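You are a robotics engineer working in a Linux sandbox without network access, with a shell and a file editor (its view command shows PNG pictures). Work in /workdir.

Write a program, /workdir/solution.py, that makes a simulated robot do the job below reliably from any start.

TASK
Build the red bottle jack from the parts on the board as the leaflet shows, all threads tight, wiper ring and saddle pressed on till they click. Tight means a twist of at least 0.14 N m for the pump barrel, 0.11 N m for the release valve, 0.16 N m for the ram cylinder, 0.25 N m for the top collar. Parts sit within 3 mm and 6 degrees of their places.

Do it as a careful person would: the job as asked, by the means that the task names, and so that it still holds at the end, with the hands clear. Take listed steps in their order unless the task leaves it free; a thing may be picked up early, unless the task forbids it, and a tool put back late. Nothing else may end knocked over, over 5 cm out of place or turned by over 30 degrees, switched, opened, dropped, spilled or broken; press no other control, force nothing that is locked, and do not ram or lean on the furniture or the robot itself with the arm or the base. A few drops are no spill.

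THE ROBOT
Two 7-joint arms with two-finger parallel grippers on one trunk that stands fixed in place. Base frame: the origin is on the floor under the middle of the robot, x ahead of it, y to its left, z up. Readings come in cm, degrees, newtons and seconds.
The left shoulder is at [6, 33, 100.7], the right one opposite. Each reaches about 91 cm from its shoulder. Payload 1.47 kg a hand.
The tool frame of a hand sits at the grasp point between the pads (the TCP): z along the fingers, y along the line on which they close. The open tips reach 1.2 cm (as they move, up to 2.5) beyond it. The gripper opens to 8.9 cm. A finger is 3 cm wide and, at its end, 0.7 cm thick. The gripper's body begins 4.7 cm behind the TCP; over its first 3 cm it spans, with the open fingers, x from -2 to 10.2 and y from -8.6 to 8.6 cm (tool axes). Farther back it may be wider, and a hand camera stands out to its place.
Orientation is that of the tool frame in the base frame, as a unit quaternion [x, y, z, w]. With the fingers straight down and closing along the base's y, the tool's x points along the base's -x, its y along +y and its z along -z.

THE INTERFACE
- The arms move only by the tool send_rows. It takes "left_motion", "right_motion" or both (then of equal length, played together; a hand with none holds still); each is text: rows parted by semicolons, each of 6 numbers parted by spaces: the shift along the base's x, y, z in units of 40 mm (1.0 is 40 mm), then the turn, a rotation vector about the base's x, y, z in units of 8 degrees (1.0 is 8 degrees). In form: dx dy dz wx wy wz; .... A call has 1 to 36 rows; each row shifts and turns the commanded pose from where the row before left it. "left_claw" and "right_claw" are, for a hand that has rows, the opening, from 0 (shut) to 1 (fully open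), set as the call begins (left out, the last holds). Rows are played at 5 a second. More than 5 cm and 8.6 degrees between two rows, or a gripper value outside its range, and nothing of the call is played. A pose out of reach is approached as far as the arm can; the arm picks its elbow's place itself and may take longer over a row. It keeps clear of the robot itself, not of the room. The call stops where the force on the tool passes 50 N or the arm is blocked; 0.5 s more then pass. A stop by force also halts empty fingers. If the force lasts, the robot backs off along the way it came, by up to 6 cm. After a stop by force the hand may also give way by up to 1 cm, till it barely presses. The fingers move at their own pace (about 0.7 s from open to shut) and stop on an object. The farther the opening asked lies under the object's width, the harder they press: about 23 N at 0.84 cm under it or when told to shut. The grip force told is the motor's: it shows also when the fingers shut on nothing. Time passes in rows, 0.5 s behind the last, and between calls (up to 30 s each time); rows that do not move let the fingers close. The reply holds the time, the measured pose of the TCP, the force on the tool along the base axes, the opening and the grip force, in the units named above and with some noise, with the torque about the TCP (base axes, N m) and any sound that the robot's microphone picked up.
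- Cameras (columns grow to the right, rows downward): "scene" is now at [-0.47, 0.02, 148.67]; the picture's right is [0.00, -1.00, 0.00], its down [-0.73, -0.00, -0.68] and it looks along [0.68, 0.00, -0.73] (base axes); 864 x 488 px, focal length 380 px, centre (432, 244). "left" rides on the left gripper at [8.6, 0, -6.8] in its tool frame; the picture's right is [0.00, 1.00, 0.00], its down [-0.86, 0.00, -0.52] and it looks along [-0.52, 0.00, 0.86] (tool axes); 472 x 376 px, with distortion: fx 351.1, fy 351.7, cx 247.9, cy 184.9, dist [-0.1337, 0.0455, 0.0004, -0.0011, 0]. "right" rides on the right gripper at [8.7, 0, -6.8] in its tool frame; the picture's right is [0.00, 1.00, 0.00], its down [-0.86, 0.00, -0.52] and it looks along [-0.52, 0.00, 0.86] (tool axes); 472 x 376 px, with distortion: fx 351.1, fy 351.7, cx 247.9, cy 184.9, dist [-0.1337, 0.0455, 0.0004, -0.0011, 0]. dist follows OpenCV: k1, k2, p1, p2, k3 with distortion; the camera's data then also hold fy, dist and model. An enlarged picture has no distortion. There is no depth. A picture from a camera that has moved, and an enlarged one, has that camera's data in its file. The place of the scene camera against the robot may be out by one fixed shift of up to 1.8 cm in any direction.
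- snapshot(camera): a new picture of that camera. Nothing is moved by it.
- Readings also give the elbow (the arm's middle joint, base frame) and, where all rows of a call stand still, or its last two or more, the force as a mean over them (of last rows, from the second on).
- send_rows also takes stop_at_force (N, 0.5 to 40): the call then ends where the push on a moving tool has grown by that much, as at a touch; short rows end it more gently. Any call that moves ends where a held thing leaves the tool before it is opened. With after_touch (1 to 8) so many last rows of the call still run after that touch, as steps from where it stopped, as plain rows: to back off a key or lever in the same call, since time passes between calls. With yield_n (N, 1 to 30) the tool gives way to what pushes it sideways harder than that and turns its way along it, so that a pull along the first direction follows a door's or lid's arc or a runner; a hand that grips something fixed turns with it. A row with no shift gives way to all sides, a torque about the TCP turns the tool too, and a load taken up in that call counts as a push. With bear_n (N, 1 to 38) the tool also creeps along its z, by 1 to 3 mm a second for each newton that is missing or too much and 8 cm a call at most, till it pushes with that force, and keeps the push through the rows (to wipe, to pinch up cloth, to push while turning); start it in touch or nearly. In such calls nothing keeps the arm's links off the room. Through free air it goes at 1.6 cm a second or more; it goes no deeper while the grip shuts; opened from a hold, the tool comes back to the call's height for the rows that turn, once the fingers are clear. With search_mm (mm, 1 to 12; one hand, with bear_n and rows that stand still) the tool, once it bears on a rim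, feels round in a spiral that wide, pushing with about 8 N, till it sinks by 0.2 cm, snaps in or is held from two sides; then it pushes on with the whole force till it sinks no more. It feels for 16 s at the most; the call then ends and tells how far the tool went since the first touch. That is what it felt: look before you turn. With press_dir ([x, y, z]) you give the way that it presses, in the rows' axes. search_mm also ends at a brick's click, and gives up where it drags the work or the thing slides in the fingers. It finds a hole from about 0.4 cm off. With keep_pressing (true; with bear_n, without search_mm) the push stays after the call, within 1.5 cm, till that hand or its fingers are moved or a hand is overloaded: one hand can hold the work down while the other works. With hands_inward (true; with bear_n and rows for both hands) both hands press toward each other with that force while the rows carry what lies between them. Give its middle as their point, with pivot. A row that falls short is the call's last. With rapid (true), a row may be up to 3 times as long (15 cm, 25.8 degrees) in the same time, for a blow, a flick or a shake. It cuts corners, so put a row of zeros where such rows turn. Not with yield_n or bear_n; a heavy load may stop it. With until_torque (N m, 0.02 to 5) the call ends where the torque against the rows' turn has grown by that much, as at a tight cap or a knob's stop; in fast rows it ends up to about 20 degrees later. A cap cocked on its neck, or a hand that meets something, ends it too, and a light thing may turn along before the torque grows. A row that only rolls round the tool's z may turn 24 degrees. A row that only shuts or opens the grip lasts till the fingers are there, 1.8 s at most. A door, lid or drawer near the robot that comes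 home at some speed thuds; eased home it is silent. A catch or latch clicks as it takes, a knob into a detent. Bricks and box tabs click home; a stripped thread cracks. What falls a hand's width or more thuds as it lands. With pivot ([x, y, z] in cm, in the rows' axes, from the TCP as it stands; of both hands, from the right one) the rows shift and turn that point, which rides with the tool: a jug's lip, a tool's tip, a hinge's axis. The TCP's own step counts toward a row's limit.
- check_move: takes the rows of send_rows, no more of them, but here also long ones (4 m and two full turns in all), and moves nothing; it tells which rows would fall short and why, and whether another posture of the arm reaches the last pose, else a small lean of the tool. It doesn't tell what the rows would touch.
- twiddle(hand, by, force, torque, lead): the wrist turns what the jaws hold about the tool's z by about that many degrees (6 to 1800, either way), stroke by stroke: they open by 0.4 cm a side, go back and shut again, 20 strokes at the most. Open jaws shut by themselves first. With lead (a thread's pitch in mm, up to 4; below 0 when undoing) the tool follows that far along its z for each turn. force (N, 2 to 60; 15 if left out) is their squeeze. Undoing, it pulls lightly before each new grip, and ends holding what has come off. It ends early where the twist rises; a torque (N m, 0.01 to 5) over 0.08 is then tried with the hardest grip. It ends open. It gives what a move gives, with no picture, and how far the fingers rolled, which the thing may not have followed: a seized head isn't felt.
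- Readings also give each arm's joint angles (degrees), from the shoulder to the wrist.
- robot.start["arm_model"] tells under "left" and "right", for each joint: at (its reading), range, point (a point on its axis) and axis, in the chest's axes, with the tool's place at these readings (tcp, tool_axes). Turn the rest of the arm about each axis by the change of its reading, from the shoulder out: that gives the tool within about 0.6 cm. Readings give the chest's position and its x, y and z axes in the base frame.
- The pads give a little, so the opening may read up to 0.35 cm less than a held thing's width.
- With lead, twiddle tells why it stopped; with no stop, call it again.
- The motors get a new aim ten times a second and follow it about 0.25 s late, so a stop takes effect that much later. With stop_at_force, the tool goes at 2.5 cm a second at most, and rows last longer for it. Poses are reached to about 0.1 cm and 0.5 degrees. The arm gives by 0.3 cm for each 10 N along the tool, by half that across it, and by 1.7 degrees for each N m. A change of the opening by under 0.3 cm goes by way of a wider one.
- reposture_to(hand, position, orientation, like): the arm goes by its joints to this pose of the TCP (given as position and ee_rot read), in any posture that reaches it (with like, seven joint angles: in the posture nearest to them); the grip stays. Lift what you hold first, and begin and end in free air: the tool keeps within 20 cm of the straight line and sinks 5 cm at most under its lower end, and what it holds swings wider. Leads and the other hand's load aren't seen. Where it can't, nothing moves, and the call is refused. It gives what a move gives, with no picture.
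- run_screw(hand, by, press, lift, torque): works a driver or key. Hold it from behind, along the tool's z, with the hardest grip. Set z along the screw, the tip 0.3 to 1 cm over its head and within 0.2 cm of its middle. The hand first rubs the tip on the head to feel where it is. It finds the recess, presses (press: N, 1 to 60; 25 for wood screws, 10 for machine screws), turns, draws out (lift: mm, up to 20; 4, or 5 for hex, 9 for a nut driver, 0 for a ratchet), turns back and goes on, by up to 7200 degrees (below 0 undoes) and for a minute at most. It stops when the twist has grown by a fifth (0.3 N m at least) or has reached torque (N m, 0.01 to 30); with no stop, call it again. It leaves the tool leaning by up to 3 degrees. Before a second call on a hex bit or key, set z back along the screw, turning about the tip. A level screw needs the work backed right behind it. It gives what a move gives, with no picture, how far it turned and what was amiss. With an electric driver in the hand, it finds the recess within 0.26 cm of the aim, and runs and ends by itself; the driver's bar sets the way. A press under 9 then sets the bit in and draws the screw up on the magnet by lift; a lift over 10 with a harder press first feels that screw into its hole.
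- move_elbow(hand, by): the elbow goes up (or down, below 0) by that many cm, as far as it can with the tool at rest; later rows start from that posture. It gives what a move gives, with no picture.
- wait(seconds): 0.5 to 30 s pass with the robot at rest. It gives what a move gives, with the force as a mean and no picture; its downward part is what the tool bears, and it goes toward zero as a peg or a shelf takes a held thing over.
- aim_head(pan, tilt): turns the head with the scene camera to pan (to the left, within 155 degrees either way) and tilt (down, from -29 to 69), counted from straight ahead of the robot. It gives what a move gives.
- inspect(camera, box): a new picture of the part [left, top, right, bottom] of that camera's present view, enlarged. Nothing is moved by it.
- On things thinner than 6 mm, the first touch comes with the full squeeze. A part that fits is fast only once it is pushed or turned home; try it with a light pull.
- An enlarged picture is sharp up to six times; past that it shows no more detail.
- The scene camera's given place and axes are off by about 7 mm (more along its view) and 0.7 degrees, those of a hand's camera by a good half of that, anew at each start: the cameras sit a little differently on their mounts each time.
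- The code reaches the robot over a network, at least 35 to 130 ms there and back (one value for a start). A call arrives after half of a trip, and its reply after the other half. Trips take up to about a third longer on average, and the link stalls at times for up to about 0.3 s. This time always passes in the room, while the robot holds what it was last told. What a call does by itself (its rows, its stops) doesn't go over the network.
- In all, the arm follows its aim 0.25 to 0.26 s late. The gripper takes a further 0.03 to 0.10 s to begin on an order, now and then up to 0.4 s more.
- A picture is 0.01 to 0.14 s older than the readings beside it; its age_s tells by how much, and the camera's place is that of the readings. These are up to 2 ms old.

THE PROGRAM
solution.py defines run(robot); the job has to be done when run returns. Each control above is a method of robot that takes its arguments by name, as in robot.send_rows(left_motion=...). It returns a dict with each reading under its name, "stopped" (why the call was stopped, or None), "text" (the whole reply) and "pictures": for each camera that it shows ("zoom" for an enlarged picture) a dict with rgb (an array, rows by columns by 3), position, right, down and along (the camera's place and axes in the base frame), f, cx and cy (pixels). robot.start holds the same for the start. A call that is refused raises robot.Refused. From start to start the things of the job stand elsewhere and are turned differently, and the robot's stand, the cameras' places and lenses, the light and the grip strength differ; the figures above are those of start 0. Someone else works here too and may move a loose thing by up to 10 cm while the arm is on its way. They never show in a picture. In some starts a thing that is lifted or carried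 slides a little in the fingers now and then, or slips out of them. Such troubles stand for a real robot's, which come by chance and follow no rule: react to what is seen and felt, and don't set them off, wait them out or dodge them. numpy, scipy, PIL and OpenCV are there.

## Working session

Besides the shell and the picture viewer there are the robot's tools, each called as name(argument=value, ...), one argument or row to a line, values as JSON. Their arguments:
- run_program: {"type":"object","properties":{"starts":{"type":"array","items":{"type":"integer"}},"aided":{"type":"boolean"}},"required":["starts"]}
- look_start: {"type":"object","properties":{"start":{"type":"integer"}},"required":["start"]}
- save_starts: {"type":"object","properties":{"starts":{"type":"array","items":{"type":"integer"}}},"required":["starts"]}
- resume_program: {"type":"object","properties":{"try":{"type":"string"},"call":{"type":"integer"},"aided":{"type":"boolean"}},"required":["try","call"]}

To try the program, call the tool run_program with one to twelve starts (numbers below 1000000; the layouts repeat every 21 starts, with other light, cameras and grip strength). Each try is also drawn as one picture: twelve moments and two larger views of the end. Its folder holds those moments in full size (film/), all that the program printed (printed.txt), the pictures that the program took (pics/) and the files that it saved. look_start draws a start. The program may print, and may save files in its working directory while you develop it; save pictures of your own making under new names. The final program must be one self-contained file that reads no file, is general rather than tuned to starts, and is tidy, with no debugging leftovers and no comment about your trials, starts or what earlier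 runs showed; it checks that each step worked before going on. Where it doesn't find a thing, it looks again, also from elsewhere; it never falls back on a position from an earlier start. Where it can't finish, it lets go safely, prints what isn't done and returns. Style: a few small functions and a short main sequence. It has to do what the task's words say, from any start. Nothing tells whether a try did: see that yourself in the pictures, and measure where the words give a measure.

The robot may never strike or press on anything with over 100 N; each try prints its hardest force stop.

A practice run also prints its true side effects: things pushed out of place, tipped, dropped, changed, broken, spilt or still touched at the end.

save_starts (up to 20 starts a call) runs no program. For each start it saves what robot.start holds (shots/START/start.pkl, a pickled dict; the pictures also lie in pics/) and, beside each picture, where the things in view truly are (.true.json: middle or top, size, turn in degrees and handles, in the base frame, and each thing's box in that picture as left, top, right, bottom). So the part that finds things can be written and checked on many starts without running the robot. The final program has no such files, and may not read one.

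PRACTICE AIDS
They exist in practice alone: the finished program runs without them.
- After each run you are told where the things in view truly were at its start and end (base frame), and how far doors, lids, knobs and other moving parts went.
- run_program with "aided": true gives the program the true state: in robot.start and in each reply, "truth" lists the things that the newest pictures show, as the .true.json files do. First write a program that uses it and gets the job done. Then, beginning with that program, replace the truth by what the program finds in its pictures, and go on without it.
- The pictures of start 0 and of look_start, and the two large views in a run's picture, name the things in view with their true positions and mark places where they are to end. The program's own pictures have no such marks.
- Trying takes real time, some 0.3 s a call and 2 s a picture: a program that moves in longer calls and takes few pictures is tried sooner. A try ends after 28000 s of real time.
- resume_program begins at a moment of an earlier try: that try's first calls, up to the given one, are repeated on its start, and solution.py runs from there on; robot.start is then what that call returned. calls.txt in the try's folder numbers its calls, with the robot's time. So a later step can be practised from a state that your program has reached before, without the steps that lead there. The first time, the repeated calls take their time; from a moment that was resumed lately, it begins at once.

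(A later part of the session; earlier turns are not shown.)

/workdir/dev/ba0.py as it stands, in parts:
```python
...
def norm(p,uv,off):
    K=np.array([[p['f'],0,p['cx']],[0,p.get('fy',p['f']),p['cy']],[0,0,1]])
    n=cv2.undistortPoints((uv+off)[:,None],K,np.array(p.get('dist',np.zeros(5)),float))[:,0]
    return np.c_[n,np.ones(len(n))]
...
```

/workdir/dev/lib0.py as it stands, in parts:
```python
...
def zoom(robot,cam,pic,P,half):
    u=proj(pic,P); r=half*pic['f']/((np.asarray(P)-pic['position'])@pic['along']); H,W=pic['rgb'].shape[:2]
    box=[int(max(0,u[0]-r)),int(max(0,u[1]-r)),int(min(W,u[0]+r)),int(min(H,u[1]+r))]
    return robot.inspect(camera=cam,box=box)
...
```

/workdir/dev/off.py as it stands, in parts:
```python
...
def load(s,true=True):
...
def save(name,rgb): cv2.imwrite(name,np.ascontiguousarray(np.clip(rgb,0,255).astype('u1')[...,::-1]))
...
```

```bash
cd /workdir; ls runs/036_start407/pics | grep png | wc -l; ls runs/036_start407/pics | grep png | tr '\n' ' ' | cut -c1-6000; echo; ls runs/036_start407/film; cat dev/mont.py
```

```text
373
000_left.png 000_right.png 000_scene.png 013_scene.png 014_left.png 015_right.png 017_scene.png 024_zoom.png 026_zoom.png 027_zoom.png 028_zoom.png 029_zoom.png 036_left.png 041_left.png 045_left.png 050_left.png 054_left.png 060_left.png 065_left.png 070_left.png 084_right.png 089_right.png 093_right.png 098_right.png 1003_zoom.png 1004_zoom.png 1005_zoom.png 1018_zoom.png 1019_zoom.png 1020_zoom.png 102_right.png 108_right.png 1114_zoom.png 1115_zoom.png 1116_zoom.png 1117_zoom.png 1118_zoom.png 1119_zoom.png 1128_zoom.png 1129_zoom.png 1130_zoom.png 113_right.png 1145_zoom.png 1146_zoom.png 1147_zoom.png 1160_zoom.png 1161_zoom.png 1162_zoom.png 1163_zoom.png 1164_zoom.png 1165_zoom.png 1173_zoom.png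 1174_zoom.png 1175_zoom.png 117_right.png 1197_zoom.png 1198_zoom.png 1199_zoom.png 1200_zoom.png 1201_zoom.png 1202_zoom.png 1203_zoom.png 1204_zoom.png 1205_zoom.png 1211_zoom.png 1216_zoom.png 1221_zoom.png 1234_zoom.png 1235_zoom.png 1236_zoom.png 1237_zoom.png 1238_zoom.png 1244_left.png 1248_left.png 1252_left.png 1256_left.png 125_zoom.png 1260_left.png 1265_left.png 1269_left.png 1273_left.png 127_zoom.png 1285_right.png 1289_right.png 128_zoom.png 1293_right.png 1297_right.png 129_zoom.png 1301_right.png 1306_right.png 130_zoom.png 1310_right.png 1314_right.png 131_zoom.png 1320_zoom.png 1321_zoom.png 1322_zoom.png 1323_zoom.png 1324_zoom.png 1325_zoom.png 132_zoom.png 1335_zoom.png 1336_zoom.png 1337_zoom.png 133_zoom.png 134_zoom.png 1350_zoom.png 1351_zoom.png 1352_zoom.png 1353_zoom.png 1354_zoom.png 1355_zoom.png 135_zoom.png 1363_zoom.png 1364_zoom.png 1365_zoom.png 136_zoom.png 1377_zoom.png 1378_zoom.png 1379_zoom.png 137_zoom.png 1380_zoom.png 1381_zoom.png 1382_zoom.png 1389_zoom.png 138_zoom.png 1390_zoom.png 1391_zoom.png 139_zoom.png 1402_zoom.png 1403_zoom.png 1404_zoom.png 1405_zoom.png 1406_zoom.png 1407_zoom.png 140_zoom.png 1415_zoom.png 1416_zoom.png 1417_zoom.png 141_zoom.png 1429_zoom.png 142_zoom.png 1430_zoom.png 1431_zoom.png 1432_zoom.png 1433_zoom.png 1434_zoom.png 143_zoom.png 1441_zoom.png 1442_zoom.png 1443_zoom.png 144_zoom.png 1457_zoom.png 1458_zoom.png 1459_zoom.png 145_zoom.png 1460_zoom.png 1461_zoom.png 1462_zoom.png 1468_zoom.png 1469_zoom.png 146_zoom.png 1470_zoom.png 1478_zoom.png 1479_zoom.png 147_zoom.png 1480_zoom.png 1481_zoom.png 1482_zoom.png 1483_zoom.png 148_zoom.png 1496_zoom.png 1497_zoom.png 1498_zoom.png 1499_zoom.png 149_zoom.png 1500_zoom.png 1506_left.png 150_zoom.png 1510_left.png 1514_left.png 1518_left.png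 151_zoom.png 1522_left.png 1527_left.png 152_zoom.png 1531_left.png 1535_left.png 153_zoom.png 1547_right.png 154_zoom.png 1551_right.png 1555_right.png 1559_right.png 155_zoom.png 1563_right.png 1568_right.png 156_zoom.png 1572_right.png 1576_right.png 157_zoom.png 1582_zoom.png 1583_zoom.png 1584_zoom.png 1585_zoom.png 1586_zoom.png 1587_zoom.png 158_zoom.png 1595_zoom.png 1596_zoom.png 1597_zoom.png 1612_zoom.png 1613_zoom.png 1614_zoom.png 1623_zoom.png 1624_zoom.png 1625_zoom.png 1626_zoom.png 1627_zoom.png 1628_zoom.png 1629_zoom.png 1630_zoom.png 1631_zoom.png 1635_zoom.png 163_zoom.png 1640_zoom.png 1645_zoom.png 1656_zoom.png 1657_zoom.png 1658_zoom.png 1673_zoom.png 1674_zoom.png 1675_zoom.png 168_zoom.png 1690_zoom.png 1691_zoom.png 1692_zoom.png 174_zoom.png 181_zoom.png 182_zoom.png 183_zoom.png 190_zoom.png 191_zoom.png 192_zoom.png 208_zoom.png 209_zoom.png 210_zoom.png 228_zoom.png 229_zoom.png 230_zoom.png 231_zoom.png 232_zoom.png 233_zoom.png 240_zoom.png 241_zoom.png 242_zoom.png 256_zoom.png 257_zoom.png 258_zoom.png 280_zoom.png 281_zoom.png 282_zoom.png 283_zoom.png 284_zoom.png 285_zoom.png 286_zoom.png 287_zoom.png 288_zoom.png 454_zoom.png 455_zoom.png 456_zoom.png 457_zoom.png 458_zoom.png 459_zoom.png 465_zoom.png 466_zoom.png 467_zoom.png 482_zoom.png 483_zoom.png 484_zoom.png 498_zoom.png 499_zoom.png 500_zoom.png 501_zoom.png 502_zoom.png 503_zoom.png 509_zoom.png 510_zoom.png 511_zoom.png 522_zoom.png 523_zoom.png 524_zoom.png 631_zoom.png 632_zoom.png 633_zoom.png 634_zoom.png 635_zoom.png 636_zoom.png 643_zoom.png 644_zoom.png 645_zoom.png 660_zoom.png 661_zoom.png 662_zoom.png 760_zoom.png 761_zoom.png 762_zoom.png 763_zoom.png 764_zoom.png 765_zoom.png 773_zoom.png 774_zoom.png 775_zoom.png 788_zoom.png 789_zoom.png 790_zoom.png 808_zoom.png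 809_zoom.png 810_zoom.png 811_zoom.png 812_zoom.png 813_zoom.png 821_zoom.png 822_zoom.png 823_zoom.png 838_zoom.png 839_zoom.png 840_zoom.png 861_zoom.png 862_zoom.png 863_zoom.png 864_zoom.png 865_zoom.png 866_zoom.png 874_zoom.png 875_zoom.png 876_zoom.png 893_zoom.png 894_zoom.png 895_zoom.png 896_zoom.png 897_zoom.png 898_zoom.png 904_zoom.png 905_zoom.png 906_zoom.png 921_zoom.png 922_zoom.png 923_zoom.png 926_zoom.png 927_zoom.png 928_zoom.png 937_zoom.png 938_zoom.png 939_zoom.png 949_zoom.png 950_zoom.png 951_zoom.png 952_zoom.png 953_zoom.png 954_zoom.png 960_zoom.png 961_zoom.png 962_zoom.png 973_zoom.png 974_zoom.png 975_zoom.png 991_zoom.png 992_zoom.png 993_zoom.png 994_zoom.png 995_zoom.png 996_zoom.png 

00_0s.png
01_47s.png
02_99s.png
03_210s.png
04_367s.png
05_567s.png
06_836s.png
07_1034s.png
08_1273s.png
09_1652s.png
10_2034s.png
11_2499s.png
import sys
from PIL import Image
def mont(files,out,cols=2,scale=1.0):
    ims=[Image.open(f).convert('RGB') for f in files]
    if scale!=1: ims=[i.resize((int(i.width*scale),int(i.height*scale)),Image.LANCZOS) for i in ims]
    w=max(i.width for i in ims);h=max(i.height for i in ims)
    W=Image.new('RGB',(w*cols,h*((len(ims)+cols-1)//cols)))
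    for k,i in enumerate(ims): W.paste(i,(w*(k%cols),h*(k//cols)))
    W.save(out)
if __name__=='__main__':
    mont(sys.argv[3:],'/tmp/m.png',int(sys.argv[1]),float(sys.argv[2]))
```

```bash
cd /workdir; cat > /tmp/ends.py <<'E'
import glob
from PIL import Image, ImageDraw
ds=sorted(glob.glob('runs/03[5-7]_start4*'))
W=Image.new('RGB',(7*230,3*260))
for k,d in enumerate(ds):
    fs=sorted(glob.glob(d+'/pics/*zoom.png'),key=lambda f:int(f.split('/')[-1].split('_')[0]))
    i=Image.open(fs[-2]).convert('RGB'); i.thumbnail((230,245))
    W.paste(i,(230*(k%7),260*(k//7)+14)); ImageDraw.Draw(W).text((230*(k%7)+2,260*(k//7)),d[-3:])
W.save('/tmp/ends.png')
E
python3 /tmp/ends.py
cat > /tmp/hid.py <<'E'
import glob, json, numpy as np
from PIL import Image, ImageDraw
T={'036_start407':(62.0,-11.2,89.9),'037_start416':(62.1,-6.2,89.9),'037_start418':(67.0,-1.2,89.9),'037_start419':(67.0,3.8,89.9)}
W=Image.new('RGB',(8*200,4*215))
for r,(d,p) in enumerate(T.items()):
    fs=sorted(glob.glob(f'runs/{d}/pics/*zoom.png'),key=lambda f:int(f.split('/')[-1].split('_')[0]))
    keep=[]
    for f in fs:
        j=json.load(open(f[:-4]+'.json'))
        v=np.array(p)-np.array(j['position']); dist=np.linalg.norm(v)
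        if dist<40 and np.linalg.norm(np.cross(v,j['along']))<1.6: keep.append(f)
    print(d,[f.split('/')[-1][:-9] for f in keep])
    for c,f in enumerate(keep[:8]):
        i=Image.open(f).convert('RGB'); i.thumbnail((200,200))
        W.paste(i,(200*c,215*r+14)); ImageDraw.Draw(W).text((200*c+2,215*r),d[-3:]+' '+f.split('/')[-1])
W.save('/tmp/hid.png')
E
python3 /tmp/hid.py
```

```text
036_start407 ['210']
037_start416 ['235', '278']
037_start418 ['421']
037_start419 ['188', '413']
```

View /tmp/ends.png

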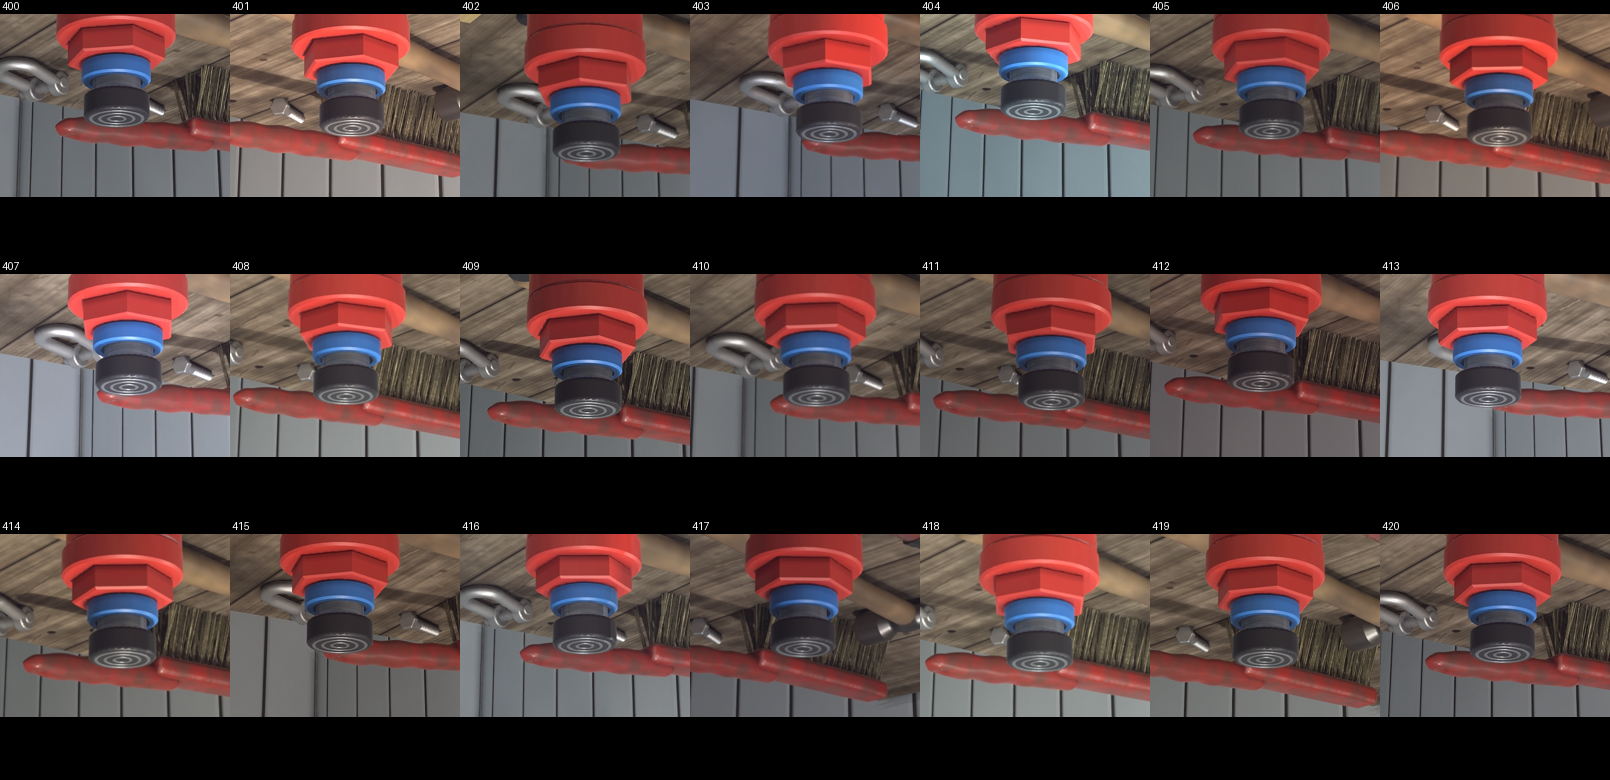

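View /tmp/hid.png

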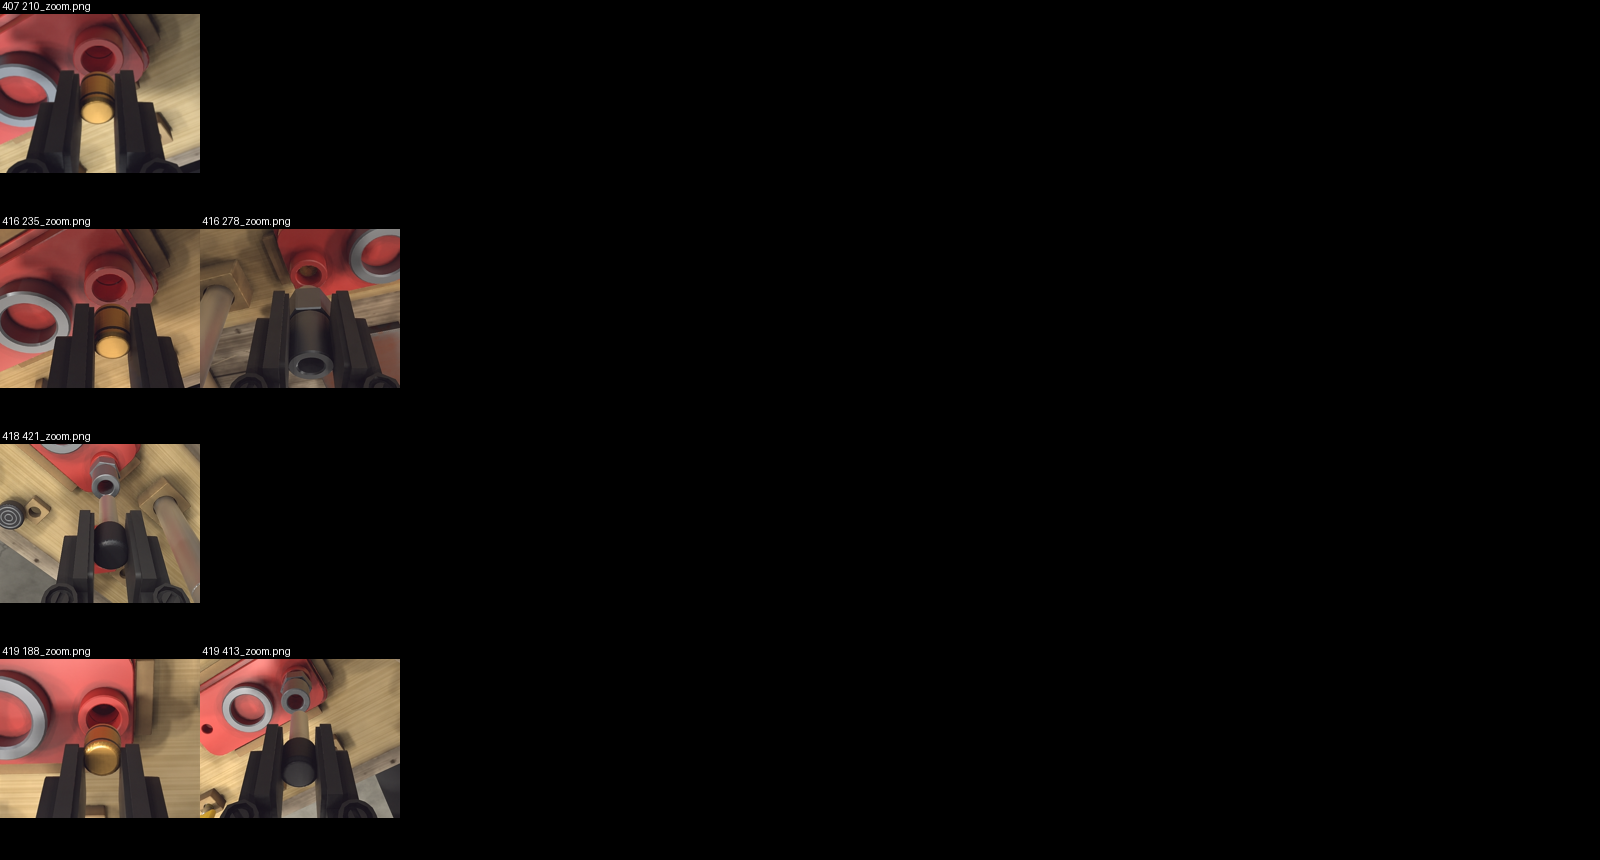

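```bash
cd /workdir; cat > /tmp/hid.py <<'E'
import glob, json, numpy as np
from PIL import Image, ImageDraw
T=[('036_start407',(62.0,-11.2,90.4),2.2,(205,290)),('037_start418',(67.0,-1.2,90.4),2.2,(170,300)),('037_start419',(67.0,3.8,90.4),2.2,(185,290)),
   ('036_start407',(62.1,-6.0,95),8,(755,800)),('037_start419',(67.1,9.0,95),8,(630,800))]
W=Image.new('RGB',(12*130,len(T)*145))
for r,(d,p,half,(a,b)) in enumerate(T):
    num=lambda f:int(f.split('/')[-1].split('_')[0])
    fs=[f for f in sorted(glob.glob(f'runs/{d}/pics/*zoom.png'),key=num) if a<=num(f)<=b]
    c=0
    for f in fs:
        j=json.load(open(f[:-4]+'.json')); i=Image.open(f).convert('RGB')
        v=np.array(p)-np.array(j['position']); z=v@j['along']
        if z<3: continue
        u=j['cx']+j['f']*(v@j['right'])/z; w=j['cy']+j['f']*(v@j['down'])/z; h=half*j['f']/z
        if 0<u<i.width and 0<w<i.height and c<12 and (half>3 or -v[2]/np.linalg.norm(v)>0.6):
            W.paste(i.crop((int(u-h),int(w-h),int(u+h),int(w+h))).resize((130,130),Image.LANCZOS),(130*c,145*r+14))
            ImageDraw.Draw(W).text((130*c+2,145*r),f'{d[-3:]} {num(f)}'); c+=1
W.save('/tmp/hid.png')
E
python3 /tmp/hid.py
cd runs/036_start407/pics; python3 /workdir/dev/mont.py 6 0.55 1320_zoom.png 1321_zoom.png 1335_zoom.png 1336_zoom.png 1363_zoom.png 1364_zoom.png 1415_zoom.png 1416_zoom.png 1468_zoom.png 1469_zoom.png 1595_zoom.png 1596_zoom.png
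```

```text
(no output)
```

View /tmp/hid.png

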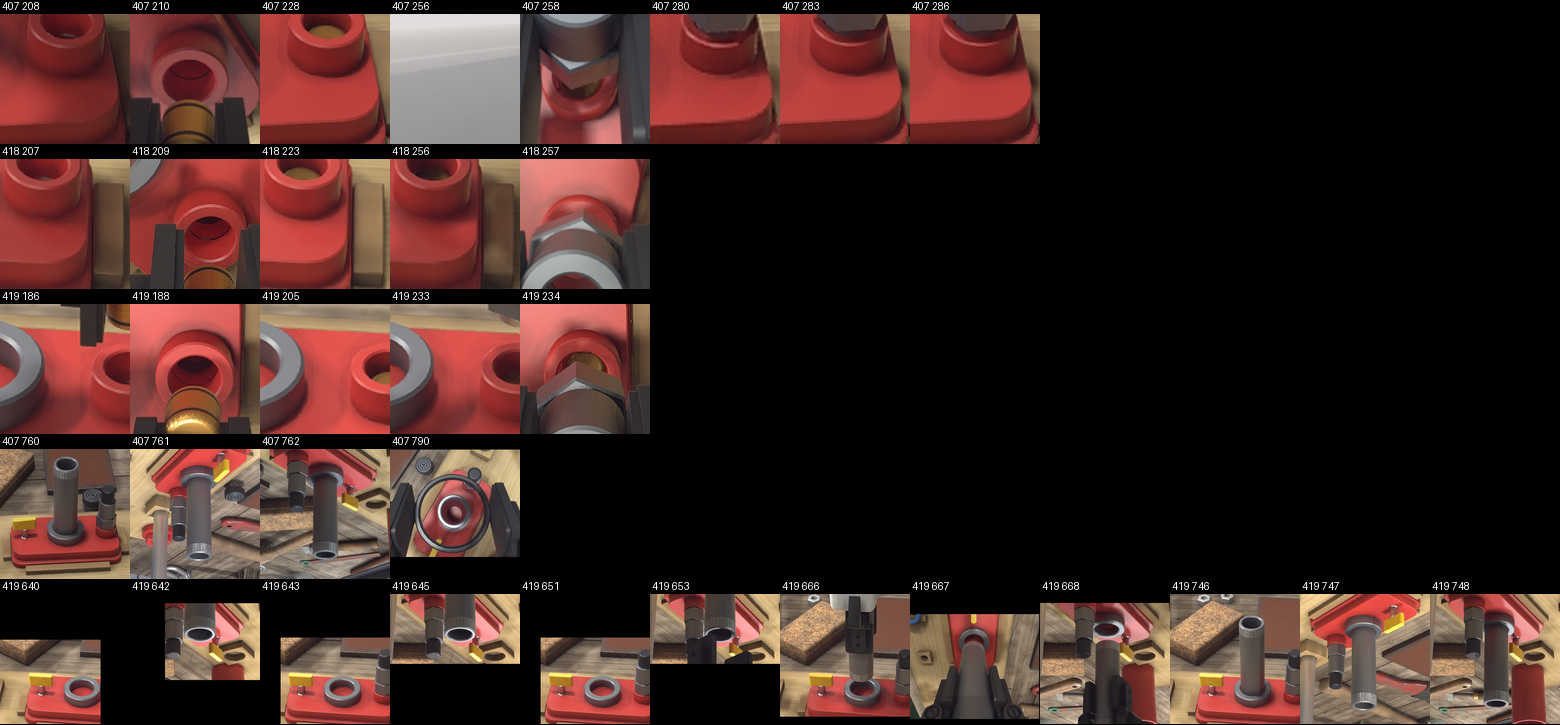

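View /tmp/m.png

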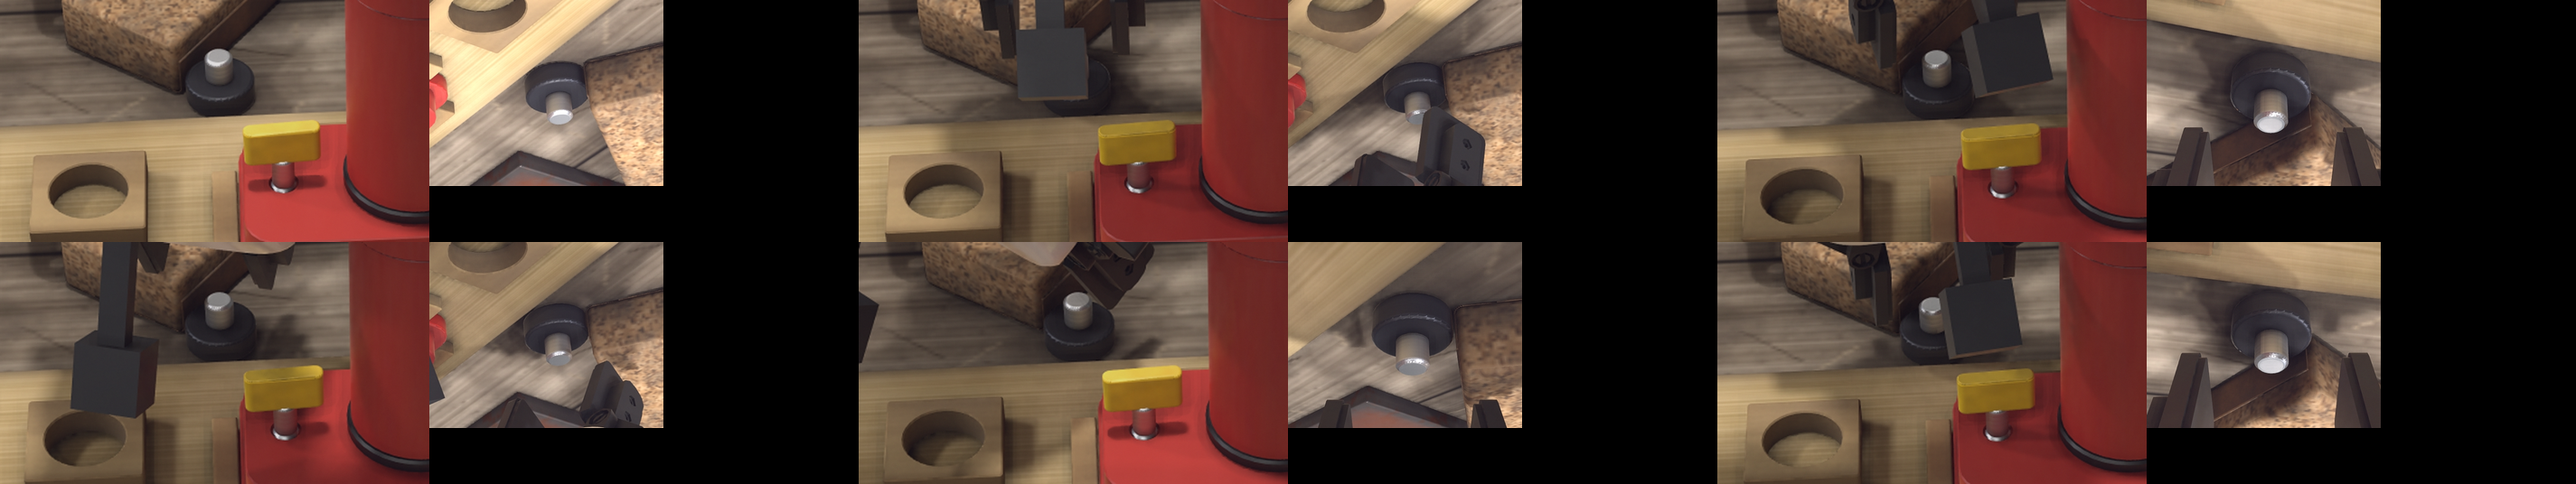

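```bash
cd /workdir; cmp solution.py dev/final_v7.py && python3 -m py_compile solution.py && echo file ok; for d in runs/03[5-7]_start4*; do cmp -s $d/solution.py solution.py || echo "DIFFERENT $d"; done; echo built: $(grep -l "The jack is built" runs/03[5-7]_start4*/printed.txt | wc -l); grep -H "slipped\|sprung\|met something\|go in\|sticks" runs/03[5-7]_start4*/printed.txt | sed 's#runs/0.._start##; s#/printed.txt##' | uniq -c; grep -n "open(\|truth\|pickle\|imwrite\|\.save(" solution.py
```

```text
file ok
built: 21
      1 401:The ram slipped out of the fingers.
      1 402:A catch has sprung open.
      1 404:The saddle slipped out of the fingers.
      1 407:The ram slipped out of the fingers.
      1 407:The saddle slipped out of the fingers.
      6 407:Trying again, as the fingers met something beside the saddle.
      1 409:The pump barrel slipped out of the fingers.
      1 415:A catch has sprung open.
      1 416:Trying again, as the oil tank does not go in.
      2 416:Trying again, as the wiper ring sticks on its way in.
      1 418:The release valve slipped out of the fingers.
      1 419:The saddle slipped out of the fingers.
      2 420:The check valve slipped out of the fingers.
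```

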